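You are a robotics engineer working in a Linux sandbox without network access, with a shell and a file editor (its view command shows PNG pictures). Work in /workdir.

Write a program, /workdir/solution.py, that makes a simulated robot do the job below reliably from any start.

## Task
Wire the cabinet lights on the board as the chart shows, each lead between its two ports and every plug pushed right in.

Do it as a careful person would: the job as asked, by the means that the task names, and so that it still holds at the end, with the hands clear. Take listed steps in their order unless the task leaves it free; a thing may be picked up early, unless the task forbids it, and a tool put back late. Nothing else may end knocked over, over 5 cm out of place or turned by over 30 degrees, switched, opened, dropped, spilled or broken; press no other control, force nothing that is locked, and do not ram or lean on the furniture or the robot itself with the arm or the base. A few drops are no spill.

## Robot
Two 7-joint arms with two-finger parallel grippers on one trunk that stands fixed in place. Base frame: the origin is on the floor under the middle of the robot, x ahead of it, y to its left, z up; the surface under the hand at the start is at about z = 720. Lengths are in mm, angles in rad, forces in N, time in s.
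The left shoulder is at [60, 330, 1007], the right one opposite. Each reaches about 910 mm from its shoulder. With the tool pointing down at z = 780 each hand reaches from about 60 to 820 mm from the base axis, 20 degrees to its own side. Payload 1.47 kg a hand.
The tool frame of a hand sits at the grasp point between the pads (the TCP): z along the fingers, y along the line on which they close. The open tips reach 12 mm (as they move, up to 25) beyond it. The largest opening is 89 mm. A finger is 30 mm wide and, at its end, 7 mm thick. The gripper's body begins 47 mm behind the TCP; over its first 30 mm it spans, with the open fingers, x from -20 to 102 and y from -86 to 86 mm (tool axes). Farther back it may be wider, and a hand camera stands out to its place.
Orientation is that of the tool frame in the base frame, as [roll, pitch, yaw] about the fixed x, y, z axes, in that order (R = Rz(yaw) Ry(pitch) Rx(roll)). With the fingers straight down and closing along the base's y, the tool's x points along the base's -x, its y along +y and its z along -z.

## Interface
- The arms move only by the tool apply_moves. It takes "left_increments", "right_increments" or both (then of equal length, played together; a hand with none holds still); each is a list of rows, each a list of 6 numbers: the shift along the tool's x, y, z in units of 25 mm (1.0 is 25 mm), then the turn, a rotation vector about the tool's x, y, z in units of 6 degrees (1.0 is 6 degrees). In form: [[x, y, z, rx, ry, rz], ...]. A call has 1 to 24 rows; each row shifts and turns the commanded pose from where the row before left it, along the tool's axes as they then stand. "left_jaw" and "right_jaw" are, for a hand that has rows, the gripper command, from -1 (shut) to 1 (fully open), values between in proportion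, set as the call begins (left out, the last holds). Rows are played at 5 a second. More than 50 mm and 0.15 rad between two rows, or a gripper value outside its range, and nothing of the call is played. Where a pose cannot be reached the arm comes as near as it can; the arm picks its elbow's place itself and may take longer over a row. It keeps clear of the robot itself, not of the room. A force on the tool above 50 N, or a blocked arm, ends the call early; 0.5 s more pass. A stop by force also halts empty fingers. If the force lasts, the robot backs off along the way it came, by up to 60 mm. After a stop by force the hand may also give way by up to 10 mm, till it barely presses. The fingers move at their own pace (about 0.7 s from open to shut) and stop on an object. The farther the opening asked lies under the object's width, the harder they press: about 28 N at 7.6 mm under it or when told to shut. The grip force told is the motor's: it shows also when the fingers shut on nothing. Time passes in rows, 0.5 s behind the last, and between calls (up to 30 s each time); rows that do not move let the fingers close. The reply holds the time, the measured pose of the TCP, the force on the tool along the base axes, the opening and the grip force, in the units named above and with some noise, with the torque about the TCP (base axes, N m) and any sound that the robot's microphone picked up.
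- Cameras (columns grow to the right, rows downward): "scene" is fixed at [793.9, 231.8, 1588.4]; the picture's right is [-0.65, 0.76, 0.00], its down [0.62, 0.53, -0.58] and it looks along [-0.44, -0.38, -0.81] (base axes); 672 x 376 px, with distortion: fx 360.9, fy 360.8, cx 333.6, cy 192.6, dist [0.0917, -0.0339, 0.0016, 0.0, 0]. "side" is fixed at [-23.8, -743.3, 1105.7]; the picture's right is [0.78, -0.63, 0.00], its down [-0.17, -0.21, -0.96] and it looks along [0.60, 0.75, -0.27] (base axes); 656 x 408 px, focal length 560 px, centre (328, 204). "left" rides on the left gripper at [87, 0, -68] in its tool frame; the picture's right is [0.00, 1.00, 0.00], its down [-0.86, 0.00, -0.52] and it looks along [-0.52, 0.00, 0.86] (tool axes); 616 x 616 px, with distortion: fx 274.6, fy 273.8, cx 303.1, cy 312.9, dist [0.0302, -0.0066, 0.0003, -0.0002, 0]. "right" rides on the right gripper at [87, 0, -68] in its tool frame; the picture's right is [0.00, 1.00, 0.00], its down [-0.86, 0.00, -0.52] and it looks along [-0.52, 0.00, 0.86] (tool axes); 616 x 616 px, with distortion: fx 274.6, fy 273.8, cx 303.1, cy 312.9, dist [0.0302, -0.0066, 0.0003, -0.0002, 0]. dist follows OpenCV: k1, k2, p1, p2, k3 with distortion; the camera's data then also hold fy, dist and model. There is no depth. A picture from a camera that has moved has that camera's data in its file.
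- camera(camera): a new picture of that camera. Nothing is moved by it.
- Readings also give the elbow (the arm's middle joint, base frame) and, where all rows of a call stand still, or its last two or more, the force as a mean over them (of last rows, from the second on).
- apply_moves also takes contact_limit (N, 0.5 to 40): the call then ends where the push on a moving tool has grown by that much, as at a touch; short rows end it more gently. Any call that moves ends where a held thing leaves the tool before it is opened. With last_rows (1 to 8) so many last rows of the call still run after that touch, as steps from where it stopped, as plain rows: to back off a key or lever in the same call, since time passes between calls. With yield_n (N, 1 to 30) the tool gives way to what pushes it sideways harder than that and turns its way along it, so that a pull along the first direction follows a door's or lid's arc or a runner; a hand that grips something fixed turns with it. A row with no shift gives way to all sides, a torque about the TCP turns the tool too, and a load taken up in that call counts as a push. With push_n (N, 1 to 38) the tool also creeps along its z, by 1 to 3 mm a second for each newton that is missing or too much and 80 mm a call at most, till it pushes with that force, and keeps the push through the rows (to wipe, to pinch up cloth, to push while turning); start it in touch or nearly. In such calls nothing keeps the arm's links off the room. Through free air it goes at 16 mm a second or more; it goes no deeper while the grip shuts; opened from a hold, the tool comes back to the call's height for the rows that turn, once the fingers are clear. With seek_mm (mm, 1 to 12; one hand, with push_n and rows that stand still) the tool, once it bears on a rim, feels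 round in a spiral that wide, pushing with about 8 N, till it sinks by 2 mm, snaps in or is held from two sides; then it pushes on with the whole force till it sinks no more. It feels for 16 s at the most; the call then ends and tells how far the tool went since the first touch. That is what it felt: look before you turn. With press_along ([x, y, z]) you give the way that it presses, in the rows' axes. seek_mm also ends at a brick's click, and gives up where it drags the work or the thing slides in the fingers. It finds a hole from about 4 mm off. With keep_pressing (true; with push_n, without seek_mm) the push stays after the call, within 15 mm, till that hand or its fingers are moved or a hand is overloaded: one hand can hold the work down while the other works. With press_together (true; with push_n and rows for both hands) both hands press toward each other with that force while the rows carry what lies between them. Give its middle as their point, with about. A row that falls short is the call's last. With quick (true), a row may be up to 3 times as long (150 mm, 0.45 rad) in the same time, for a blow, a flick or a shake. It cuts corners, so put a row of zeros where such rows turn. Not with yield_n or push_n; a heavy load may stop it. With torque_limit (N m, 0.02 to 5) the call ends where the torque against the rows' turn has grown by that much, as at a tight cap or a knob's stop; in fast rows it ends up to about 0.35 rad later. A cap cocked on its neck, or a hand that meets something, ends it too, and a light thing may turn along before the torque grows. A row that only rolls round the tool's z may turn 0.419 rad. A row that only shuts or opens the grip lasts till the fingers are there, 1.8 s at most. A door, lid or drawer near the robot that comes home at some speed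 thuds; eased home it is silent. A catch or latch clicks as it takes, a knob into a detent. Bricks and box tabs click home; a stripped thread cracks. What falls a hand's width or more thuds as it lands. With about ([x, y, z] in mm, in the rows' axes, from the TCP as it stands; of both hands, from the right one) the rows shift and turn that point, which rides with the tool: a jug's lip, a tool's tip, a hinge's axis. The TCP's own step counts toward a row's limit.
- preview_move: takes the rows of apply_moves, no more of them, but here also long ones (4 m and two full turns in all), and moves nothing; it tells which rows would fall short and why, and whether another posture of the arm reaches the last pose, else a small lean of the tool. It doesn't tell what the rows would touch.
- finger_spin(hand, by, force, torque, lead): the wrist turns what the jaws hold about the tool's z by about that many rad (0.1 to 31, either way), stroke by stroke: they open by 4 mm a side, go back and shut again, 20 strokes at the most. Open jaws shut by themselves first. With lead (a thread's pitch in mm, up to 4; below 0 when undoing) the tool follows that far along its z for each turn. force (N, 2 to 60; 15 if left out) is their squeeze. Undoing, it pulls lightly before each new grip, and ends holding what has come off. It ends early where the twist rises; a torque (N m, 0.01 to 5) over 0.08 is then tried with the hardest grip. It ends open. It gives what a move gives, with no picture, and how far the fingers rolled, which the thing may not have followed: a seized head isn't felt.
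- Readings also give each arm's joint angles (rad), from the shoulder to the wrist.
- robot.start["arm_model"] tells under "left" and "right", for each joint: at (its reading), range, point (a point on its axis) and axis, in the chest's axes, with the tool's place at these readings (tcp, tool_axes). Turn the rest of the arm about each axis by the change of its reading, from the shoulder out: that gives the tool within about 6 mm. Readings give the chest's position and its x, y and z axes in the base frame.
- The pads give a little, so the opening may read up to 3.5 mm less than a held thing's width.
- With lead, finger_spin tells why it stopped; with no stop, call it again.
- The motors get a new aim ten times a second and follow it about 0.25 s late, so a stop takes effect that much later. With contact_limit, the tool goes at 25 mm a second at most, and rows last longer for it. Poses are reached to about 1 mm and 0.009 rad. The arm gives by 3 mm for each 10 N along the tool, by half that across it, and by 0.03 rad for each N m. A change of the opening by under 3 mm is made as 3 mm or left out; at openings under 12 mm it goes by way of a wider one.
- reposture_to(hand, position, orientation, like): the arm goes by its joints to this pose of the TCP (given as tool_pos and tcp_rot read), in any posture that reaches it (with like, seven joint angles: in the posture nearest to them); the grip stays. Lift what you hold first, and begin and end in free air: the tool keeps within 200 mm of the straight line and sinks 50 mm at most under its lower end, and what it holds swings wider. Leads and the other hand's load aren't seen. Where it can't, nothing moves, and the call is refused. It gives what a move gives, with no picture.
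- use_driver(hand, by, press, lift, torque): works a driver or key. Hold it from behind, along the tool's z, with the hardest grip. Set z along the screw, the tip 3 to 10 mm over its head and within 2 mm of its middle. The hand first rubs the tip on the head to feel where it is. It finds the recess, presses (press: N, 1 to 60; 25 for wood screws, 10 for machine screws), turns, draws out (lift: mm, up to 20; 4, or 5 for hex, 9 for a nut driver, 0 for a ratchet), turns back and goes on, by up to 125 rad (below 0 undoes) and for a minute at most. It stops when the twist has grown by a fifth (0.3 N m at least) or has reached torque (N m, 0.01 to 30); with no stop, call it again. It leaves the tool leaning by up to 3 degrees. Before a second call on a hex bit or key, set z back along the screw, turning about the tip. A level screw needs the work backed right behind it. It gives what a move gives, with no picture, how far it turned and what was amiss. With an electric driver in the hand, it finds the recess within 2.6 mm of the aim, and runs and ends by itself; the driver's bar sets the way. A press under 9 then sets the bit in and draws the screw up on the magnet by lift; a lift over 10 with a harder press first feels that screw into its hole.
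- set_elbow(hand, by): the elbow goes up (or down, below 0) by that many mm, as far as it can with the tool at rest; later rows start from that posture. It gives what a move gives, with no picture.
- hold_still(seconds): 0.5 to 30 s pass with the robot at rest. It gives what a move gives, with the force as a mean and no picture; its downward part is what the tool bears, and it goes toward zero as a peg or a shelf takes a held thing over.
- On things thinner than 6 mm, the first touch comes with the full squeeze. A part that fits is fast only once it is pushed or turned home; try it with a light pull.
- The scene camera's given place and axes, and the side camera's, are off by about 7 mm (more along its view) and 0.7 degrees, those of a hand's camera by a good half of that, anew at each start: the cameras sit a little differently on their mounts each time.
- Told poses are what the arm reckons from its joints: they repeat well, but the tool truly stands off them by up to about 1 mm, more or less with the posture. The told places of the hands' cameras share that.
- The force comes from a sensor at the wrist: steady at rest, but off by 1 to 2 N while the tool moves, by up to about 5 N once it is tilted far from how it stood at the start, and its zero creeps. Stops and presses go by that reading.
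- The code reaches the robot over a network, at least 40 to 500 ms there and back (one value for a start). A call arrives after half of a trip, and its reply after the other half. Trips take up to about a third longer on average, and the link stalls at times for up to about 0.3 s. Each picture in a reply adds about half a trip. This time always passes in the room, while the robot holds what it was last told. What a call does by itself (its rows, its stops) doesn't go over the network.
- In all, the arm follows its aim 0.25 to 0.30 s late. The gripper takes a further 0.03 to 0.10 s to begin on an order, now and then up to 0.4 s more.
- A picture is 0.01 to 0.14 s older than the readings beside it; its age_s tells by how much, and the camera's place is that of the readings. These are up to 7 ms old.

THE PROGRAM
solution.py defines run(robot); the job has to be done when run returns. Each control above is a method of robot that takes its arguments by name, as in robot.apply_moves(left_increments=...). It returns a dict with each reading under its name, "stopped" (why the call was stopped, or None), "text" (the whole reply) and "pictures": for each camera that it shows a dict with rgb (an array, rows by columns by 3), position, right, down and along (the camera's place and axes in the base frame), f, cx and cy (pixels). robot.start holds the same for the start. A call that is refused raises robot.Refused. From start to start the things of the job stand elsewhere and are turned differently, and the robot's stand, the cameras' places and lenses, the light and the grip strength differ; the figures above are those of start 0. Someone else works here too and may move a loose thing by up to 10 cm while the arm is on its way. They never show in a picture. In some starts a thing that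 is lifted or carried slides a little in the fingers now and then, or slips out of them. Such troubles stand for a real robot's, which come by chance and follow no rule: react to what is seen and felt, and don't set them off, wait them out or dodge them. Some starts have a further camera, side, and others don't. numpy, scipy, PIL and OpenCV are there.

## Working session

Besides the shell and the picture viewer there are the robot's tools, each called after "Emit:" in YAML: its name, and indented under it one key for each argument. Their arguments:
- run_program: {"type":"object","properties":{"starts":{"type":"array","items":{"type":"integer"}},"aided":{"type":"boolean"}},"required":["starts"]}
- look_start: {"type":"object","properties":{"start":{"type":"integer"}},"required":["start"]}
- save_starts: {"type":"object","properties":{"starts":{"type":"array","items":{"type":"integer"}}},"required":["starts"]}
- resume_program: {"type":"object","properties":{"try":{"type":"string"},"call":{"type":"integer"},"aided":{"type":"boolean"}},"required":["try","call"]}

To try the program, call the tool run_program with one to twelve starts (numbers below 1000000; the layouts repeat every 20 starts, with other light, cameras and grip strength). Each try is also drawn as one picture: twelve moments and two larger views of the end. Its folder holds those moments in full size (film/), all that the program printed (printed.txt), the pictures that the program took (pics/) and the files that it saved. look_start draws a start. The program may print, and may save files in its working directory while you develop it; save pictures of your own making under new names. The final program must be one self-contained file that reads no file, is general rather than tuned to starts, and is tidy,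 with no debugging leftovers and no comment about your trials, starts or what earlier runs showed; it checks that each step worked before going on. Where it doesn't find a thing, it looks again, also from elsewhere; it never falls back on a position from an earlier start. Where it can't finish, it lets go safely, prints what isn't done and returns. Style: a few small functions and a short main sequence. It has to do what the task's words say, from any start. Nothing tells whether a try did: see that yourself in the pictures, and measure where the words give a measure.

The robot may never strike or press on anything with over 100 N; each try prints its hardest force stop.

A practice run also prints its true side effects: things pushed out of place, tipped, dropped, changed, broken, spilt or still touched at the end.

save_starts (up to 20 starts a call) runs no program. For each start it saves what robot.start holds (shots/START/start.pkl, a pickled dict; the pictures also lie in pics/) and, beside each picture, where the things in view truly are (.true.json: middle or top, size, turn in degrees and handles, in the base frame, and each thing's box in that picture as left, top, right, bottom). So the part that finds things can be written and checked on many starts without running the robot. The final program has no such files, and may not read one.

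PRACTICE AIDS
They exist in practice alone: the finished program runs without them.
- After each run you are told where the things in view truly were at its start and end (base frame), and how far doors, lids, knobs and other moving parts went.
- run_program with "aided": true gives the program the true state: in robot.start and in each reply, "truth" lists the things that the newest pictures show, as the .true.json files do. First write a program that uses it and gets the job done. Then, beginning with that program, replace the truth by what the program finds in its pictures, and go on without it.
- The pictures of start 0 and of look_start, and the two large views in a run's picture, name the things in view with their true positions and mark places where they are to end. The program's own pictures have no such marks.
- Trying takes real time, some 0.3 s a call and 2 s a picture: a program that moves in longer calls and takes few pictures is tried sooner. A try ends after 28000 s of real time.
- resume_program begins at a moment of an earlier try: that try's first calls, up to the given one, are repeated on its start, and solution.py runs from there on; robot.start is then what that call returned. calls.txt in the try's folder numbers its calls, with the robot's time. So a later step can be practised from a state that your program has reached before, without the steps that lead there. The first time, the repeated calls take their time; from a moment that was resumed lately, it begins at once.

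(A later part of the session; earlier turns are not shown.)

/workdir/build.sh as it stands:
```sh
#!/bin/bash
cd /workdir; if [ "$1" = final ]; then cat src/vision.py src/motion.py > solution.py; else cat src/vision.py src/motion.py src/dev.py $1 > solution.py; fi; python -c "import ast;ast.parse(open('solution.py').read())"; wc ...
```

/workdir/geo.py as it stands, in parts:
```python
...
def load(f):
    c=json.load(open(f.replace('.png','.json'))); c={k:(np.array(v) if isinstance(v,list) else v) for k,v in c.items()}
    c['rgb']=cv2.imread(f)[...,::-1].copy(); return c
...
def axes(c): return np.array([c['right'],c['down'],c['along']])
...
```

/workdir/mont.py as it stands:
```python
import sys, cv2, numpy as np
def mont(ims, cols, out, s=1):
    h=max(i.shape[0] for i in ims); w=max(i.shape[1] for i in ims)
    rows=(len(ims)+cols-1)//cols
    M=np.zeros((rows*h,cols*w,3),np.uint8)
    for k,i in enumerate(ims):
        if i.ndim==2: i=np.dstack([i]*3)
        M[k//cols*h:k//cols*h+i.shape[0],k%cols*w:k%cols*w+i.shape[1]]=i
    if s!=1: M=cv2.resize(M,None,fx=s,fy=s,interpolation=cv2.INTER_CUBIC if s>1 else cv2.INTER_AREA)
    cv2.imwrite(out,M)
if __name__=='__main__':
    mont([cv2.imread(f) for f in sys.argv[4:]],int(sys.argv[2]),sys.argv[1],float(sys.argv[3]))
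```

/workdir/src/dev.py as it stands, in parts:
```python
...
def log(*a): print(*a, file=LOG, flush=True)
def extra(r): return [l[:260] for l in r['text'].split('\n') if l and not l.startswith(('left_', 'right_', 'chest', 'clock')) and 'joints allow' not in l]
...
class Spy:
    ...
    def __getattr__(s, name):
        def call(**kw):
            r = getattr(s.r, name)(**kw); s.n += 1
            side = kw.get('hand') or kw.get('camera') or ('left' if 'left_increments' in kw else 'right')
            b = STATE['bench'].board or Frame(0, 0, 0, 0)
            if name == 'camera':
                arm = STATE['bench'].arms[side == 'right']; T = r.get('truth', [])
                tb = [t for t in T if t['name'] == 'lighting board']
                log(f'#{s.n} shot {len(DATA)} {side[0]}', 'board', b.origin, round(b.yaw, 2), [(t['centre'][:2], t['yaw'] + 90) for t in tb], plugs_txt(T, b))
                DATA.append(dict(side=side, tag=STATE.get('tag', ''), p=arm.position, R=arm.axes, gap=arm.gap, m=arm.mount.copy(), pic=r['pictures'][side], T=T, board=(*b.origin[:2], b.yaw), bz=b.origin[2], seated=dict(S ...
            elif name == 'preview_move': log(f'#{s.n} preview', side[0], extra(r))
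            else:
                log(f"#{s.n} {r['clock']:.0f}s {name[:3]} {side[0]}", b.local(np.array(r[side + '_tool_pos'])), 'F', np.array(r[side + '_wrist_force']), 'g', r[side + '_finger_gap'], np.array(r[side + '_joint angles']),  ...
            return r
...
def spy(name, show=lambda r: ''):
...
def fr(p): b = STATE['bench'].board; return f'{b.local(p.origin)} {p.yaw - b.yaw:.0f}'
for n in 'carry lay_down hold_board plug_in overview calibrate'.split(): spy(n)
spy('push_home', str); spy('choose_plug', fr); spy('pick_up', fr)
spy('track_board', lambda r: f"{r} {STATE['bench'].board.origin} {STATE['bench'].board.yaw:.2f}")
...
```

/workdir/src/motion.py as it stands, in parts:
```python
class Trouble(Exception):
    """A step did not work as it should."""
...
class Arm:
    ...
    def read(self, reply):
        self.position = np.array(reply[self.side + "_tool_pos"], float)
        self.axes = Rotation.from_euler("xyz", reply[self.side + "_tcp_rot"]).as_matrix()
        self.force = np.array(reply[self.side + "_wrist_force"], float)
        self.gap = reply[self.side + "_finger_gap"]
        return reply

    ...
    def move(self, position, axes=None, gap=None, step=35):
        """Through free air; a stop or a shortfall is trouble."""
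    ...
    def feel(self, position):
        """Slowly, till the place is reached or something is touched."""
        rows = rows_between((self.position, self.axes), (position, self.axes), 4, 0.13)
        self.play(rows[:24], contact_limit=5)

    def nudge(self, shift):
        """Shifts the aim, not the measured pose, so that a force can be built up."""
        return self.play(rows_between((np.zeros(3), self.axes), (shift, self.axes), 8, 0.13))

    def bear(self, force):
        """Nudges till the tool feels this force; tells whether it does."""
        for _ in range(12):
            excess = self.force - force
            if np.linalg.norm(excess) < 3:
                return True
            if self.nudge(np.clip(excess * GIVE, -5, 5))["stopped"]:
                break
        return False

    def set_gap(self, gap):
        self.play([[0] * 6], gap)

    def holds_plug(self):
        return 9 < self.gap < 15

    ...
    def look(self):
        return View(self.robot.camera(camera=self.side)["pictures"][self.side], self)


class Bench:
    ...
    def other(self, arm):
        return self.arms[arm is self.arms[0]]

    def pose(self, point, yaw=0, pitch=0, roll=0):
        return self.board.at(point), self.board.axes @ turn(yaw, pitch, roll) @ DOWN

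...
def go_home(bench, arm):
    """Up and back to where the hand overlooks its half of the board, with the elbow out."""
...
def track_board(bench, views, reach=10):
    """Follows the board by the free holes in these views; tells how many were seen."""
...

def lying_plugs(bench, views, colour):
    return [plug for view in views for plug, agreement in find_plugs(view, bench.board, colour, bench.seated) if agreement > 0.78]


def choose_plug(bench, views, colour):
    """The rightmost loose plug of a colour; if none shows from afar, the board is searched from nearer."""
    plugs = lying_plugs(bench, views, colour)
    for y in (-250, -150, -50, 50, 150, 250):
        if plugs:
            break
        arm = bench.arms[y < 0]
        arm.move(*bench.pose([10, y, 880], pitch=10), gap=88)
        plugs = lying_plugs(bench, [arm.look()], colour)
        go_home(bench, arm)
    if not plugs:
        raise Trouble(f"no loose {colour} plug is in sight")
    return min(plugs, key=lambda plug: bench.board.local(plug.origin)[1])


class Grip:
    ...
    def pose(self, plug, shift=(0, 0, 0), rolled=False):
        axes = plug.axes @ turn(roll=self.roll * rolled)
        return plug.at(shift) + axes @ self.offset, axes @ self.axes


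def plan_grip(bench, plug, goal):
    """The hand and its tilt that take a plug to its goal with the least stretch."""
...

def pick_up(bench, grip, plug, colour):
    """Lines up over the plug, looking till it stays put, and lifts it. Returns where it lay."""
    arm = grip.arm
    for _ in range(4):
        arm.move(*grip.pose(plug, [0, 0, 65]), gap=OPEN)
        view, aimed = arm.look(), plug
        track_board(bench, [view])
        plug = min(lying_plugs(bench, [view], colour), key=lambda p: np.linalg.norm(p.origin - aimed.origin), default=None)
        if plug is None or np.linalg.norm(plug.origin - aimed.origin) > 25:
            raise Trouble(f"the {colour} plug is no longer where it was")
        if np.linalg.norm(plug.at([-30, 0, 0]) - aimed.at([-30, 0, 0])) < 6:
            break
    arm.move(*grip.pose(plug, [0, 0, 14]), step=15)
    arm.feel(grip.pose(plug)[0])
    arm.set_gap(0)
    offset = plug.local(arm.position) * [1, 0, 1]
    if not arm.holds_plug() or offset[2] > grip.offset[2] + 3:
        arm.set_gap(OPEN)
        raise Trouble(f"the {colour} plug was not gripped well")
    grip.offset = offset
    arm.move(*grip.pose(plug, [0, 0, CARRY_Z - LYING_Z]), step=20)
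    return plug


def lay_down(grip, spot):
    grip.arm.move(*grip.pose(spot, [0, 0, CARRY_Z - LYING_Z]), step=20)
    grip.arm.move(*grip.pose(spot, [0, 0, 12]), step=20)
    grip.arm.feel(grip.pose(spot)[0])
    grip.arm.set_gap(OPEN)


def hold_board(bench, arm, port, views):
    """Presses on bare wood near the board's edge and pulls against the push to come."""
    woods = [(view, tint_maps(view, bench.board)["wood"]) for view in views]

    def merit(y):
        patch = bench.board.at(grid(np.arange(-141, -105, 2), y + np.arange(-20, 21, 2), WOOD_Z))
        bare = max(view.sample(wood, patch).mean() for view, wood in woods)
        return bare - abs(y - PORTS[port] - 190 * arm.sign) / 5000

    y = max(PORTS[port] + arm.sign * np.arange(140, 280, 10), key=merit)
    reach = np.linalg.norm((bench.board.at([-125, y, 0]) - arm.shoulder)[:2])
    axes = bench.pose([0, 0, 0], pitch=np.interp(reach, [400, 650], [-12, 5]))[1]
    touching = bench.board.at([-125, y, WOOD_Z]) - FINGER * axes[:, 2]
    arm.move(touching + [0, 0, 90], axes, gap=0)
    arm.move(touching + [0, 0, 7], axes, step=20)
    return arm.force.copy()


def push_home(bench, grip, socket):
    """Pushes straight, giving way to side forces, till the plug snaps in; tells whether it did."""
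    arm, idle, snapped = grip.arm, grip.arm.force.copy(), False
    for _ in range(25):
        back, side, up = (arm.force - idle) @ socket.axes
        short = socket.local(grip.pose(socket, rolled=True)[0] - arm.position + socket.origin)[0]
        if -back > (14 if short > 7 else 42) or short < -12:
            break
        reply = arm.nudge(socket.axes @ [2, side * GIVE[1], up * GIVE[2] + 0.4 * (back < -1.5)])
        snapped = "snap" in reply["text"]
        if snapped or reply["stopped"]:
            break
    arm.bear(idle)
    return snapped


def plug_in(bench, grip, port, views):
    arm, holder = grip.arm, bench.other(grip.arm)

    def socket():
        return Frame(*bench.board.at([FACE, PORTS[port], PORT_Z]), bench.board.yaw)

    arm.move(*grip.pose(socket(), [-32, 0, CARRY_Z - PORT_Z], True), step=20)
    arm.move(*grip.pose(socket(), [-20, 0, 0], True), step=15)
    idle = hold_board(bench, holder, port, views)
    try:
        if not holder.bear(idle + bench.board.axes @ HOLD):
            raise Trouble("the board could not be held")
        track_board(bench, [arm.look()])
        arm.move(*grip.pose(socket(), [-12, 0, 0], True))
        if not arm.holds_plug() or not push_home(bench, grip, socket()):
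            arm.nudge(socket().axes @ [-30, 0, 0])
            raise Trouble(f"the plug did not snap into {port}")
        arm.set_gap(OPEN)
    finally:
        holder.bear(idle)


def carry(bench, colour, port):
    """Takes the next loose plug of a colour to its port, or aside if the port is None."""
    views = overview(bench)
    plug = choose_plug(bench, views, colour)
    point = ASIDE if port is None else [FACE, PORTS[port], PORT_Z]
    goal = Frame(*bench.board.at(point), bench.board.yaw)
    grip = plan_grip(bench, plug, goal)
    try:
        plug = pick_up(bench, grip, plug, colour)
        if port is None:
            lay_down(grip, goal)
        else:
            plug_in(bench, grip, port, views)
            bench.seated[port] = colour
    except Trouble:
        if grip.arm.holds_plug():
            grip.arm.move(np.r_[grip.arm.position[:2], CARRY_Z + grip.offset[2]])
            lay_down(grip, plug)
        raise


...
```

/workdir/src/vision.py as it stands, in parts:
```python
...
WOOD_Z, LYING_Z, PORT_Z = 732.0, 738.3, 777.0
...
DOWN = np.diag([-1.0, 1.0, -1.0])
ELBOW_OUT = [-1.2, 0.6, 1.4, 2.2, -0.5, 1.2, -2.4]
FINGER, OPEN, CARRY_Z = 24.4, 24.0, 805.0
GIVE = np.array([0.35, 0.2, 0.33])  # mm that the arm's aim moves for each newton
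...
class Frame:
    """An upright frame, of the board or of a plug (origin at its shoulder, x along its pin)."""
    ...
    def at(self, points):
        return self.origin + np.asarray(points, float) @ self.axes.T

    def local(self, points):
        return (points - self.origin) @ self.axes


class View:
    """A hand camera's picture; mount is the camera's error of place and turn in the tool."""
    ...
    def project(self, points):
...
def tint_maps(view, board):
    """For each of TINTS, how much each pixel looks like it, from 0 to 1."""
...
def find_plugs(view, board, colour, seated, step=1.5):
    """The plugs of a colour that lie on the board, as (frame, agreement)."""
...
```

```bash
cd /workdir && python - <<'E'
s=open('src/motion.py').read()
def rep(a,b):
    global s
    assert a in s, a
    s=s.replace(a,b)
def between(a,b): return s[s.index(a):s.index(b)]
rep("if np.linalg.norm(excess) < 3:","if np.linalg.norm(excess) < 4:")
rep("np.clip(excess * GIVE, -5, 5)","np.clip(excess * GIVE, -7, 7)")
rep(between('def lying_plugs','def choose_plug'),'''def lying_plugs(bench, views, colour):
    """The loose plugs of a colour, each as the view shows it that shows it best."""
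    fits = sorted((fit for view in views for fit in find_plugs(view, bench.board, colour, bench.seated)), key=lambda fit: -fit[1])
    plugs = []
    for plug, agreement in fits:
        if agreement > max(0.8, fits[0][1] - 0.12) and all(apart(plug, other, -14) > 11 for other in plugs):
            plugs.append(plug)
    return plugs


def apart(plug, other, along):
    return np.linalg.norm(plug.at([along, 0, 0]) - other.at([along, 0, 0]))


''')
rep(between('def pick_up','def lay_down'),'''def line_up(bench, plug, goal, colour):
    """Brings a hand over the plug, following it if it has been moved. Returns the grip and the plug."""
    for _ in range(4):
        grip, aimed = plan_grip(bench, plug, goal), plug
        go_home(bench, bench.other(grip.arm))
        grip.arm.move(*grip.pose(plug, [0, 0, 65]), gap=OPEN)
        view = grip.arm.look()
        track_board(bench, [view])
        plug = min(lying_plugs(bench, [view], colour), key=lambda seen: apart(seen, aimed, -14), default=None)
        if plug is None or apart(plug, aimed, -14) > 25:
            break
        if max(apart(plug, aimed, 0), apart(plug, aimed, -30)) < 7:
            return grip, plug
    raise Trouble(f"the {colour} plug is no longer where it was")


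def pick_up(grip, plug):
    arm = grip.arm
    arm.move(*grip.pose(plug, [0, 0, 14]), step=20)
    arm.feel(grip.pose(plug)[0])
    arm.set_gap(0)
    offset = plug.local(arm.position) * [1, 0, 1]
    if not arm.holds_plug() or offset[2] > grip.offset[2] + 3:
        arm.set_gap(OPEN)
        raise Trouble("the plug was not gripped well")
    grip.offset = offset
    arm.move(*grip.pose(plug, [0, 0, CARRY_Z - LYING_Z]), step=20)


''')
rep('''    grip = plan_grip(bench, plug, goal)
    try:
        plug = pick_up(bench, grip, plug, colour)
''','''    grip, plug = line_up(bench, plug, goal, colour)
    try:
        pick_up(grip, plug)
''')
rep('''    touching = bench.board.at([-125, y, WOOD_Z]) - FINGER * axes[:, 2]
    arm.move(touching + [0, 0, 90], axes, gap=0)
    arm.move(touching + [0, 0, 7], axes, step=20)
''','''    touching = bench.board.at([-121, y, WOOD_Z + 15 * abs(axes[2, 0])]) - FINGER * axes[:, 2]
    arm.move(touching + [0, 0, 80], axes, gap=0, step=45)
    arm.move(touching + [0, 0, 4], axes, step=20)
''')
rep("socket.axes @ [2, side","socket.axes @ [3 if back > -8 else 2, side")
rep("[-12, 0, 0], True","[-11, 0, 0], True")
rep("        holder.bear(idle)\n","        holder.nudge(bench.board.axes @ [14, 0, 24])\n")
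open('src/motion.py','w').write(s)
s=open('src/vision.py').read()
rep("ELBOW_OUT = [-1.2, 0.6, 1.4, 2.2, -0.5, 1.2, -2.4]","ELBOW_OUT = [-1.4, 0.5, 1.8, 2.4, -0.5, 1.0, -2.2]")
open('src/vision.py','w').write(s)
s=open('src/dev.py').read()
rep("spy('pick_up', fr)","spy('line_up', lambda r: fr(r[1]))")
rep("'carry lay_down","'carry pick_up lay_down")
rep("np.array(r[side + '_joint angles']), *extra(r))","np.array(r[side + '_joint angles']), np.array(r[side + '_elbow']).astype(int), *extra(r))")
open('src/dev.py','w').write(s)
E
./build.sh
cat > summ.py <<'E'
import sys,re,numpy as np
for R in sys.argv[1:]:
    L=open(R+'/log.txt').read().split('\n'); print('==',R)
    line='';F=[];mode=''; el=[]
    for l in L:
        if l.startswith('>> carry'):
            if line: print(line)
            line=l[9:]+':'
        elif l.startswith('<< line_up'): line+=' at '+re.sub(r'\s+',' ',l[11:]).replace(' 738.3','').replace('[ ','[')
        elif l.startswith('<< plan_grip'): line+=' '+l[13].upper()+'/'.join(re.findall(r'-?\d+',l))
        elif l.startswith('>> push_home'): mode='push';F=[]
        elif l.startswith('<< push_home'):
            mode=''; line+=f" push {'ok' if 'True' in l else 'FAIL'} Fx{min(f[0] for f in F):.0f} Fy{max((f[1] for f in F),key=abs):.0f} Fz{max((f[2] for f in F),key=abs):.0f}" if F else ' push none'
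        elif l.startswith('!!') and not l.startswith('!! carry'): line+=' '+l[:110]
        elif l.startswith('#') and ' F [' in l:
            f=[float(x) for x in re.search(r' F \[(.*?)\]',l).group(1).split()]
            if mode: F.append(f)
            m=re.search(r'\[ *(-?\d+) +(-?\d+) +(\d+)\]',l)
            if m: el.append([int(x) for x in m.groups()])
            ex=l[l.rfind(']',0,m.end() if m else None)+1:].strip()
            if ex and ex!='heard: snap' and not ex.startswith('the arm'): line+=' {'+l.split()[0]+' '+ex[:90]+'}'
        elif l.startswith('Traceback') or 'Error' in l: line+=' '+l
    print(line)
    if el: el=np.array(el); print('elbow x',el[:,0].min(),'|y|',abs(el[:,1]).max(),'z',el[:,2].min())
E
```

```text
622 solution.py
```

Emit:
run_program:
  starts: [21,31,30,26]
  aided: true

```text
start 21: the program ran to its end; ended at 769 s after 616 calls; force stops 0; side effects: none; picture: runs/009_start21/film.png
truly, at the start (base frame, mm): red lead middle [604.0, 193.0, 735.0]; red plug middle [678.0, 223.0, 738.0], turned -93.0 degrees; red plug middle [674.0, 153.0, 738.0], turned -93.0 degrees; yellow lead middle [597.0, 83.0, 735.0]; yellow plug middle [672.0, 113.0, 738.0], turned -93.0 degrees; yellow plug middle [668.0, 43.0, 738.0], turned -93.0 degrees; blue lead middle [542.0, -305.0, 735.0]; blue plug middle [652.0, -236.0, 738.0], turned -93.0 degrees; blue plug middle [643.0, -386.0, 738.0], turned -93.0 degrees; green lead middle [567.0, -146.0, 735.0]; green plug middle [659.0, -107.0, 738.0], turned -93.0 degrees; green plug middle [654.0, -196.0, 738.0], turned -93.0 degrees; black lead middle [591.0, -27.0, 735.0]; black plug middle [665.0, 3.0, 738.0], turned -93.0 degrees; black plug middle [661.0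, -67.0, 738.0], turned -93.0 degrees; lighting board middle [633.0, -80.0, 767.0], turned -93.0 degrees
truly, at the end (base frame, mm): red lead middle [631.0, 162.0, 735.0]; red plug middle [693.0, 207.0, 738.0], turned -84.0 degrees; red plug middle [711.0, 147.0, 738.0], turned -80.0 degrees; yellow lead middle [630.0, 9.0, 750.0]; yellow plug middle [673.0, 98.0, 738.0], turned -47.0 degrees; yellow plug middle [710.0, -38.0, 777.0], turned -96.0 degrees; blue lead middle [615.0, -215.0, 764.0]; blue plug middle [706.0, -77.0, 777.0], turned -94.0 degrees; blue plug middle [679.0, -367.0, 777.0], turned -97.0 degrees; green lead middle [617.0, -198.0, 760.0]; green plug middle [702.0, -114.0, 777.0], turned -94.0 degrees; green plug middle [685.0, -296.0, 777.0], turned -97.0 degrees; black lead middle [624.0, -182.0, 764.0]; black plug middle [698.0, -152.0, 776.0], turned -96.0 degrees; black plug middle [692.0, -224.0, 777.0], turned -95.0 degrees; lighting board middle [644.0, -80.0, 767.0], turned -95.0 degrees
calibrate: the ports' holes do not fit together
carry: the yellow plug is no longer where it was
carry: the plug did not snap into DIMMER OUT
carry: the yellow plug is no longer where it was
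carry: the yellow plug is no longer where it was
carry: the plug did not snap into DIMMER IN
carry: the plug did not snap into DIMMER IN
carry: the plug was not gripped well
carry: the left hand fell short
carry: the plug was not gripped well
carry: the left hand fell short
carry: the plug did not snap into DRIVER OUT
carry: the plug did not snap into DRIVER OUT
Not done: yellow in DIMMER OUT, red in DIMMER IN, red in DRIVER OUT

start 31: the program ran to its end; ended at 463 s after 453 calls; force stops 0; side effects: none; picture: runs/009_start31/film.png
truly, at the start (base frame, mm): red lead middle [597.0, 363.0, 735.0]; red plug middle [669.0, 398.0, 738.0], turned -89.0 degrees; red plug middle [670.0, 328.0, 738.0], turned -89.0 degrees; yellow lead middle [598.0, 253.0, 735.0]; yellow plug middle [670.0, 288.0, 738.0], turned -89.0 degrees; yellow plug middle [671.0, 218.0, 738.0], turned -89.0 degrees; blue lead middle [570.0, -138.0, 735.0]; blue plug middle [675.0, -62.0, 738.0], turned -89.0 degrees; blue plug middle [677.0, -212.0, 738.0], turned -89.0 degrees; green lead middle [584.0, 22.0, 735.0]; green plug middle [673.0, 68.0, 738.0], turned -89.0 degrees; green plug middle [674.0, -22.0, 738.0], turned -89.0 degrees; black lead middle [600.0, 142.0, 735.0]; black plug middle [672.0, 178.0, 738.0], turned -89.0 degrees; black plug middle [673.0, 108.0, 738.0], turned -89.0 degrees; lighting board middle [646.0, 93.0, 767.0], turned -89.0 degrees
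truly, at the end (base frame, mm): red lead middle [631.0, 285.0, 769.0]; red plug middle [703.0, 319.0, 777.0], turned -90.0 degrees; red plug middle [704.0, 254.0, 777.0], turned -89.0 degrees; yellow lead middle [632.0, 171.0, 769.0]; yellow plug middle [703.0, 204.0, 777.0], turned -90.0 degrees; yellow plug middle [705.0, 141.0, 777.0], turned -89.0 degrees; blue lead middle [631.0, -45.0, 761.0]; blue plug middle [705.0, 102.0, 777.0], turned -87.0 degrees; blue plug middle [710.0, -190.0, 777.0], turned -90.0 degrees; green lead middle [631.0, -29.0, 756.0]; green plug middle [706.0, 64.0, 777.0], turned -88.0 degrees; green plug middle [708.0, -118.0, 777.0], turned -91.0 degrees; black lead middle [625.0, 1.0, 749.0]; black plug middle [649.0, 106.0, 738.0], turned -31.0 degrees; black plug middle [708.0, -46.0, 777.0], turned -90.0 degrees; lighting board middle [645.0, 93.0, 767.0], turned -89.0 degrees
carry: the black plug is no longer where it was
carry: the black plug is no longer where it was
carry: the black plug is no longer where it was
carry: the black plug is no longer where it was
Not done: black in SPLITTER 3

start 30: the program ran to its end; ended at 443 s after 414 calls; force stops 0; side effects: none; picture: runs/009_start30/film.png
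truly, at the start (base frame, mm): red lead middle [407.0, 162.0, 735.0]; red plug middle [482.0, 193.0, 738.0], turned -94.0 degrees; red plug middle [477.0, 123.0, 738.0], turned -93.0 degrees; yellow lead middle [400.0, 53.0, 735.0]; yellow plug middle [475.0, 83.0, 738.0], turned -94.0 degrees; yellow plug middle [470.0, 13.0, 738.0], turned -93.0 degrees; blue lead middle [343.0, -335.0, 735.0]; blue plug middle [453.0, -267.0, 738.0], turned -94.0 degrees; blue plug middle [444.0, -416.0, 738.0], turned -94.0 degrees; green lead middle [369.0, -176.0, 735.0]; green plug middle [461.0, -137.0, 738.0], turned -94.0 degrees; green plug middle [456.0, -227.0, 738.0], turned -94.0 degrees; black lead middle [394.0, -57.0, 735.0]; black plug middle [468.0, -27.0, 738.0], turned -94.0 degrees; black plug middle [464.0, -97.0, 738.0], turned -93.0 degrees; lighting board middle [436.0, -110.0, 767.0], turned -94.0 degrees
truly, at the end (base frame, mm): red lead middle [435.0, 82.0, 770.0]; red plug middle [509.0, 111.0, 777.0], turned -93.0 degrees; red plug middle [505.0, 46.0, 777.0], turned -94.0 degrees; yellow lead middle [429.0, -32.0, 769.0]; yellow plug middle [502.0, -4.0, 777.0], turned -94.0 degrees; yellow plug middle [499.0, -67.0, 777.0], turned -93.0 degrees; blue lead middle [411.0, -247.0, 761.0]; blue plug middle [497.0, -105.0, 777.0], turned -93.0 degrees; blue plug middle [479.0, -397.0, 777.0], turned -95.0 degrees; green lead middle [412.0, -230.0, 756.0]; green plug middle [493.0, -143.0, 777.0], turned -92.0 degrees; green plug middle [483.0, -325.0, 777.0], turned -95.0 degrees; black lead middle [408.0, -201.0, 749.0]; black plug middle [439.0, -99.0, 738.0], turned -36.0 degrees; black plug middle [487.0, -254.0, 777.0], turned -94.0 degrees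; lighting board middle [435.0, -110.0, 767.0], turned -94.0 degrees
carry: the black plug is no longer where it was
carry: the black plug is no longer where it was
carry: the black plug is no longer where it was
carry: the black plug is no longer where it was
Not done: black in SPLITTER 3

start 26: the program ran to its end; ended at 507 s after 490 calls; force stops 1, the hardest at 50 N; side effects: none; picture: runs/009_start26/film.png
truly, at the start (base frame, mm): red lead middle [598.0, 324.0, 735.0]; red plug middle [672.0, 356.0, 738.0], turned -92.0 degrees; red plug middle [669.0, 286.0, 738.0], turned -92.0 degrees; yellow lead middle [594.0, 214.0, 735.0]; yellow plug middle [668.0, 246.0, 738.0], turned -92.0 degrees; yellow plug middle [665.0, 176.0, 738.0], turned -92.0 degrees; blue lead middle [546.0, -175.0, 735.0]; blue plug middle [655.0, -104.0, 738.0], turned -92.0 degrees; blue plug middle [649.0, -253.0, 738.0], turned -92.0 degrees; green lead middle [568.0, -15.0, 735.0]; green plug middle [659.0, 26.0, 738.0], turned -92.0 degrees; green plug middle [656.0, -64.0, 738.0], turned -92.0 degrees; black lead middle [590.0, 104.0, 735.0]; black plug middle [663.0, 136.0, 738.0], turned -92.0 degrees; black plug middle [661.0, 66.0, 738.0], turned -92.0 degrees; lighting board middle [633.0, 52.0, 767.0], turned -92.0 degrees
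truly, at the end (base frame, mm): red lead middle [628.0, 244.0, 770.0]; red plug middle [701.0, 275.0, 777.0], turned -92.0 degrees; red plug middle [700.0, 210.0, 777.0], turned -92.0 degrees; yellow lead middle [624.0, 131.0, 769.0]; yellow plug middle [698.0, 160.0, 777.0], turned -93.0 degrees; yellow plug middle [695.0, 97.0, 777.0], turned -92.0 degrees; blue lead middle [610.0, -85.0, 765.0]; blue plug middle [693.0, 58.0, 777.0], turned -90.0 degrees; blue plug middle [683.0, -233.0, 777.0], turned -94.0 degrees; green lead middle [612.0, -67.0, 760.0]; green plug middle [693.0, 21.0, 777.0], turned -91.0 degrees; green plug middle [686.0, -161.0, 777.0], turned -94.0 degrees; black lead middle [618.0, -52.0, 764.0]; black plug middle [690.0, -17.0, 776.0], turned -93.0 degrees; black plug middle [688.0, -90.0, 777.0], turned -92.0 degrees; lighting board middle [633.0, 52.0, 767.0], turned -92.0 degrees
carry: the black plug is no longer where it was
carry: the black plug is no longer where it was
carry: the board could not be held
All leads are plugged in.
```

```bash
cd /workdir && ls -l --time-style=full-iso runs/009_*/log.txt | cut -c30- && python summ.py runs/009_start21 runs/009_start26 | cut -c1-330; python summ.py runs/009_start30 runs/009_start31 | cut -c1-150 | grep -v "no longer"
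```

```text
3 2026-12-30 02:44:31.213366458 +0000 runs/009_start21/log.txt
1 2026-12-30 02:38:08.409382811 +0000 runs/009_start26/log.txt
1 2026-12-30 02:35:57.957388384 +0000 runs/009_start30/log.txt
2 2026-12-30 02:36:45.485386354 +0000 runs/009_start31/log.txt
== runs/009_start21
 !! calibrate Trouble("the ports' holes do not fit together")
blue LIGHT C: R7/0 at [41.6 -304.8] -0 push ok Fx-8 Fy2 Fz-4
blue: R7/0 at [41.6 -154.3] -0
green LIGHT B: R7/0 at [41.6 -114.9] 0 push ok Fx-15 Fy3 Fz-7
black LIGHT A: R7/0 R7/0 at [41.5 15.2] 0 push ok Fx-10 Fy1 Fz-2
black SPLITTER 3: R7/0 at [7.2 17.3] 59 push ok Fx-18 Fy-4 Fz5
green SPLITTER 2: R7/0 at [41.5 -22.] 34 push ok Fx-16 Fy3 Fz-5
blue SPLITTER 1: R7/0 at [37.3 -249.5] -14 push ok Fx-17 Fy4 Fz-5
yellow SPLITTER IN: R7/0 R7/0 at [41.9 125.1] 0 push ok Fx-20 Fy5 Fz-6
yellow DIMMER OUT: L7/0 !! line_up Trouble('the yellow plug is no longer where it was')
yellow DIMMER OUT: L7/0 at [41.2 195.8] 43 push FAIL Fx-34 Fy6 Fz-4 !! plug_in Trouble('the plug did not snap into DIMMER OUT') {#399 stopped in row 3 (left hand): the force on the tool changed by as much as was asked; the c}
yellow DIMMER OUT: L7/0 !! line_up Trouble('the yellow plug is no longer where it was')
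yellow DIMMER OUT: L7/0 !! line_up Trouble('the yellow plug is no longer where it was')
red DIMMER IN: L7/0 at [43.2 233.5] 0 push FAIL Fx-34 Fy5 Fz4 !! plug_in Trouble('the plug did not snap into DIMMER IN') {#467 stopped in row 4 (left hand): the force on the tool changed by as much as was asked; the c}
red DIMMER IN: L7/0 at [26.4 240.7] 9 push FAIL Fx-16 Fy4 Fz3 !! plug_in Trouble('the plug did not snap into DIMMER IN')
red DIMMER IN: L7/0 at [25.6 245.3] 18 !! pick_up Trouble('the plug was not gripped well')
red DIMMER IN: !! overview Trouble('the left hand fell short')
red DRIVER OUT: L7/0 at [25.3 246.] 19 !! pick_up Trouble('the plug was not gripped well')
red DRIVER OUT: !! overview Trouble('the left hand fell short')
red DRIVER OUT: L7/0 at [25.5 245.6] 19 push FAIL Fx-36 Fy6 Fz4 !! plug_in Trouble('the plug did not snap into DRIVER OUT') {#578 stopped in row 4 (left hand): the force on the tool changed by as much as was asked; the c}
red DRIVER OUT: L7/0 at [7.6 246.7] 20 {#608 stopped in row 1 (left hand): the held thing left the tool; the commanded pose is now the } push FAIL Fx-11 Fy1 Fz2 !! plug_in Trouble('the plug did not snap into DRIVER OUT')
elbow x 143 |y| 500 z 1031
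== runs/009_start26
blue LIGHT C: R7/0 at [41.6 -304.7] 0 push ok Fx-20 Fy3 Fz-6
blue: R7/0 at [41.5 -154.6] 0
green LIGHT B: R7/0 at [41.6 -114.9] 1 push ok Fx-14 Fy4 Fz-4
black LIGHT A: R7/0 at [41.3 14.8] 1 push ok Fx-22 Fy4 Fz-6
black SPLITTER 3: L7/-12 L7/-12 L7/-12 L7/-12 !! line_up Trouble('the black plug is no longer where it was')
black SPLITTER 3: L7/-12 L7/-12 !! line_up Trouble('the black plug is no longer where it was')
black SPLITTER 3: L7/-12 L7/-12 L7/-12 at [10. 20.7] 58 push ok Fx-15 Fy4 Fz-4
green SPLITTER 2: L7/0 at [41.3 -21.9] 33 push ok Fx-16 Fy4 Fz-5
blue SPLITTER 1: R7/24 at [35. -251.8] -14 push ok Fx-17 Fy5 Fz-4
yellow SPLITTER IN: L7/0 at [41.1 125.2] 1 push ok Fx-16 Fy3 Fz-5
yellow DIMMER OUT: L7/0 at [40.4 196.3] 43 push ok Fx-20 Fy3 Fz-6
red DIMMER IN: L7/0 at [41.7 235.] 0 push ok Fx-20 Fy3 Fz-8
red DRIVER OUT: L7/0 at [40.5 306.7] 42 {#442 stops so far: 1, the hardest at 50 N stopped in row 1 (right hand): the force on the tool } {#443 stops so far: 1, the hardest at 50 N} !! plug_in Trouble('the board could not be held') {#444 stops so far: 1, the hardest at 50 N} {#445 stops so far: 1, the hardest at 50 N} {#446 stop
red DRIVER OUT: {#449 stops so far: 1, the hardest at 50 N} {#450 stops so far: 1, the hardest at 50 N} {#451 stops so far: 1, the hardest at 50 N} {#452 stops so far: 1, the hardest at 50 N} L7/0 {#456 stops so far: 1, the hardest at 50 N} at [39.2 307.2] 43 {#458 stops so far: 1, the hardest at 50 N} {#459 stops so far: 1, the
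elbow x 170 |y| 461 z 1081
== runs/009_start30
blue LIGHT C: R7/0 at [41.5 -304.9] 0 push ok Fx-18 Fy-2 Fz-6
blue: R7/0 at [41.5 -154.4] -0
green LIGHT B: R7/0 at [41.5 -114.8] 0 push ok Fx-10 Fy-3 Fz6
black LIGHT A: R7/0 at [41. 15.2] 1 push ok Fx-11 Fy1 Fz-4
green SPLITTER 2: R7/0 at [41.1 -22.2] 32 push ok Fx-13 Fy-2 Fz-4
blue SPLITTER 1: R7/0 at [34.5 -249.7] -14 push ok Fx-22 Fy3 Fz-6
yellow SPLITTER IN: R7/0 at [41.6 125.2] 0 push ok Fx-15 Fy4 Fz-4
yellow DIMMER OUT: L7/0 at [41.2 197.] 43 push ok Fx-16 Fy3 Fz-4
red DIMMER IN: L7/0 at [41.7 235.1] 0 push ok Fx-17 Fy-3 Fz-7
red DRIVER OUT: L7/0 at [41. 307.] 41 push ok Fx-8 Fy-2 Fz-3
elbow x -16 |y| 589 z 1153
== runs/009_start31
blue LIGHT C: R7/0 at [42. -304.2] -0 push ok Fx-20 Fy4 Fz-6
blue: R7/0 at [41.4 -154.2] -0
green LIGHT B: R7/0 at [41.6 -114.6] 0 push ok Fx-19 Fy4 Fz-6
black LIGHT A: R15/0 at [41.3 15.3] 0 push ok Fx-12 Fy2 Fz-3
green SPLITTER 2: L7/0 at [41. -22.1] 33 push ok Fx-18 Fy-4 Fz-5
blue SPLITTER 1: R15/24 at [33.5 -250.4] -15 push ok Fx-20 Fy-4 Fz-3
yellow SPLITTER IN: L7/0 at [41.7 125.1] 0 push ok Fx-10 Fy-3 Fz-3
yellow DIMMER OUT: L7/0 at [41.5 197.5] 43 push ok Fx-11 Fy-3 Fz-4
red DIMMER IN: L7/0 at [41.6 235.2] 0 push ok Fx-12 Fy-2 Fz-6
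red DRIVER OUT: L7/0 at [41.2 307.2] 41 push ok Fx-21 Fy-2 Fz-8
elbow x 160 |y| 477 z 1027
```

```bash
cd /workdir && for r in 30 31 26; do sed -n '/>> carry black SPLITTER 3/,/!! carry/p' runs/009_start$r/log.txt | grep -E "shot|choose_plug \[" | head -4 | cut -c1-22 | tr '\n' ';'; echo; done; grep -B8 -A1 "^#442" runs/009_start26/log.txt | cut -c1-150; cat > t13.py <<'E'
import pickle,sys,time,types
from mont import mont
exec(open('src/vision.py').read())
ims=[]; col=sys.argv[1]
for a in sys.argv[2:]:
    r,i=a.split(':'); d=pickle.load(open(f'runs/{r}/data.pkl','rb'))[int(i)]
    v=View(d['pic'],types.SimpleNamespace(axes=d['R'],position=d['p'],gap=d['gap'],mount=d['m'])); b=Frame(d['board'][0],d['board'][1],0,d['board'][2])
    tm=tint_maps(v,b)[col]; im=v.rgb[...,::-1].copy()
    F=find_plugs(v,b,col,d['seated'])
    for f,s in F: cv2.polylines(im,[v.project(f.at([[0,0,0],[-46,0,0]])).astype(np.int32)],False,(255,0,255),1)
    cv2.polylines(im,[cv2.convexHull(v.project(v.fingers).astype(np.int32))],True,(255,255,0),1)
    ims+=[x[130:430,130:490] for x in (im,(tm*255).astype(np.uint8))]
    print(a,[(b.local(f.origin).round().tolist()[:2],round(f.yaw-b.yaw),round(float(s),2)) for f,s in F])
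mont(ims,4,'v/a.png')
E
```

```text
#156 shot 29 l board [;#157 shot 30 r board [;<< choose_plug [ 11.3 ;#160 shot 31 l board [;
#165 shot 29 l board [;#166 shot 30 r board [;<< choose_plug [ 12.1 ;#169 shot 31 l board [;
#166 shot 29 l board [;#167 shot 30 r board [;<< choose_plug [ 11.  ;#170 shot 31 l board [;
#436 444s app l [ 24.8 292.3 759.2] F [ 0.  -0.2  0.5] g 12.5 [-0.6  0.9  0.8  1.7 -0.9  0.9 -1.9] [ 281  446 1167]
#437 445s app l [ 23.7 291.9 826. ] F [-0.1 -0.1 -0.4] g 12.5 [-0.7  0.8  0.9  1.7 -0.8  1.  -2. ] [ 260  443 1196]
>> plug_in DRIVER OUT
#438 447s app l [ 22.1 225.4 825.9] F [ 0.   0.2 -0.3] g 12.5 [-0.7  0.8  1.   1.7 -0.9  1.  -2.6] [ 266  451 1183]
#439 448s app l [ 33.4 224.5 798.7] F [ 0.3 -0.7  0.1] g 12.5 [-0.7  0.9  1.   1.7 -0.9  0.9 -2.6] [ 281  450 1166]
>> hold_board DRIVER OUT
#440 451s app r [-120.7   83.5  836.4] F [0. 0. 0.] g 0.0 [ 0.3  0.9  0.9  1.4 -0.8  1.2 -1.9] [ 294 -225 1156]
#441 453s app r [-123.8   84.9  761. ] F [ 0.2 -0.1  0.3] g 0.0 [ 0.3  1.   0.8  1.4 -0.9  1.  -1.8] [ 307 -216 1129]
#442 454s app r [-127.3   85.1  757.7] F [-0.9 -0.9  0.8] g 0.0 [ 0.3  1.   0.8  1.4 -0.9  1.  -1.8] [ 306 -215 1127] stops so far: 1, the hardest at 
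#443 456s app r [-112.8   85.1  781.9] F [ 0.2 -0.2 -0.1] g 0.0 [ 0.3  1.   0.8  1.3 -0.8  1.1 -1.9] [ 305 -217 1132] stops so far: 1, the hardest at 
```

```bash
cd /workdir && python t13.py black 009_start30:31 009_start31:31 009_start26:31 009_start26:32; grep "^#442" runs/009_start26/log.txt | cut -c130-; grep -c . runs/009_start21/log.txt; python - <<'E'
import pickle
D=pickle.load(open('/workdir/runs/009_start21/data.pkl','rb'))
print([(i,d['side'][0],d['tag'][:4]) for i,d in enumerate(D) if i<3 or 26<i<31 or i>66][:30])
import numpy as np; np.set_printoptions(precision=3,suppress=True)
print(D[30]['m'],D[31]['m'])
E
```

```text
009_start30:31 [([-1.0, 6.0], 60, 0.79)]
009_start31:31 [([6.0, 16.0], 60, 0.88), ([-44.0, -51.0], 84, -0.02)]
009_start26:31 [([4.0, 13.0], 59, 0.88), ([-43.0, -59.0], -126, 0.31)]
009_start26:32 [([10.0, 21.0], 58, 0.96)]
r: 1, the hardest at 50 N stopped in row 1 (right hand): the force on the tool passed its limit at 50 N (the readings are from after the stop); the commanded pose is now the measured one
927
[(0, 'l', 'cali'), (1, 'r', 'cali'), (2, 'l', 'cali'), (27, 'r', 'cali'), (28, 'l', 'over'), (29, 'r', 'over'), (30, 'r', 'plan'), (67, 'l', 'hold'), (68, 'l', 'over'), (69, 'r', 'over'), (70, 'l', 'plan'), (71, 'l', 'over'), (72, 'r', 'over'), (73, 'l', 'plan'), (74, 'l', 'over'), (75, 'r', 'over'), (76, 'l', 'plan'), (77, 'l', 'hold'), (78, 'l', 'over'), (79, 'r', 'over'), (80, 'l', 'plan'), (81, 'l', 'hold'), (82, 'l', 'over'), (83, 'r', 'over'), (84, 'l', 'plan'), (85, 'l', 'over'), (86, 'r', 'over'), (87, 'l', 'plan'), (88, 'l', 'over'), (89, 'r', 'over')]
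[-2.956 -0.459 -3.162  0.    -0.008 -0.002] [-2.956 -0.459 -3.162  0.    -0.008 -0.002]
```

View /workdir/v/a.png

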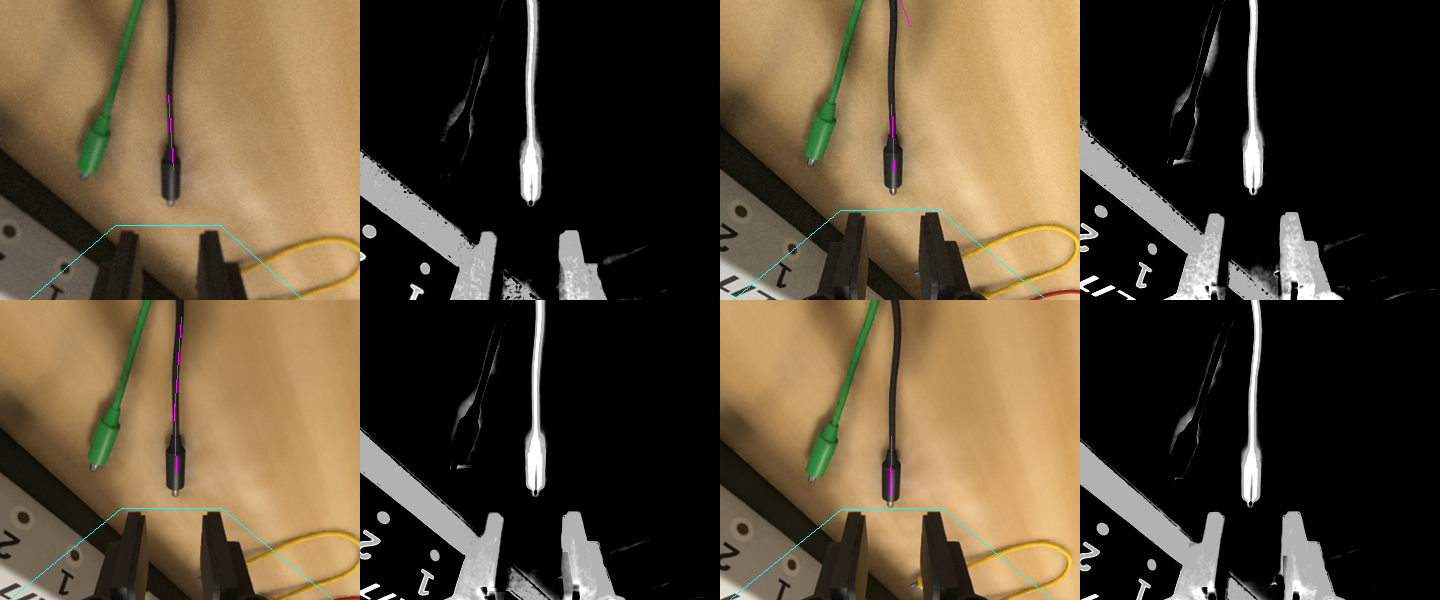

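```bash
cd /workdir && sed "s/^exec(open('src\/vision.py').read())/exec(open('src\/vision.py').read().replace('    return Frame(*fit.x[:2], guess','    print(b.local(guess.origin).round(),round(guess.yaw),b.local(np.r_[fit.x[:2],0]).round(),fit.x[2:].round(1),fit.nfev,fit.status,round(fit.cost))\\\\n    return Frame(*fit.x[:2], guess'))/" t13.py > t13b.py; python t13b.py black 009_start30:31 009_start31:31 009_start26:31
```

```text
[  0.   8. 738.] 56 [-1.  6.  0.] [  56.5 -139.2] 15 2 47
[-14. -16. 738.] -124 [-15. -22.   0.] [-117.7 -137.3] 23 2 75
[ -53. -103.  738.] -104 [ -53. -102.    0.] [-105.2  -36.7] 11 2 123
[-48. -76. 738.] 76 [-43. -53.   0.] [ 74.7 -28.8] 15 2 112
009_start30:31 [([-1.0, 6.0], 60, 0.79)]
[  7.  17. 738.] 61 [ 6. 16.  0.] [60.7 -0.7] 9 2 34
[ -6.  -7. 738.] -119 [ -9. -13.   0.] [-115.5   -1.5] 19 2 67
[ -48. -111.  738.] -89 [ -52. -240.    0.] [ -92.8 -158.8] 6 1 111
[-48. -83. 738.] 91 [-44. -51.   0.] [ 84.6 -40.2] 9 2 96
[-47. -62. 738.] 91 [-46. -62.   0.] [ 88.4 -53.1] 11 2 149
[-48. -90. 738.] -89 [-48. -91.   0.] [-92.1 -17.7] 13 2 181
009_start31:31 [([6.0, 16.0], 60, 0.88), ([-44.0, -51.0], 84, -0.02)]
[  4.  14. 738.] 58 [ 4. 13.  0.] [57.4 -0.8] 12 2 33
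[-10. -10. 738.] -122 [-11. -15.   0.] [-117.3  -15.2] 21 2 64
[ -54. -105.  738.] -102 [-48. -60.   0.] [-148.6  -51.2] 20 2 105
[-50. -77. 738.] 78 [-52. -70.   0.] [ 90.9 -29.8] 25 0 130
[-29. -35. 738.] 58 [-27. -36.   0.] [ 56.8 -49.5] 11 2 142
[-42. -60. 738.] -122 [-43. -59.   0.] [-128.  -181.2] 13 2 138
009_start26:31 [([4.0, 13.0], 59, 0.88), ([-43.0, -59.0], -126, 0.31)]
```

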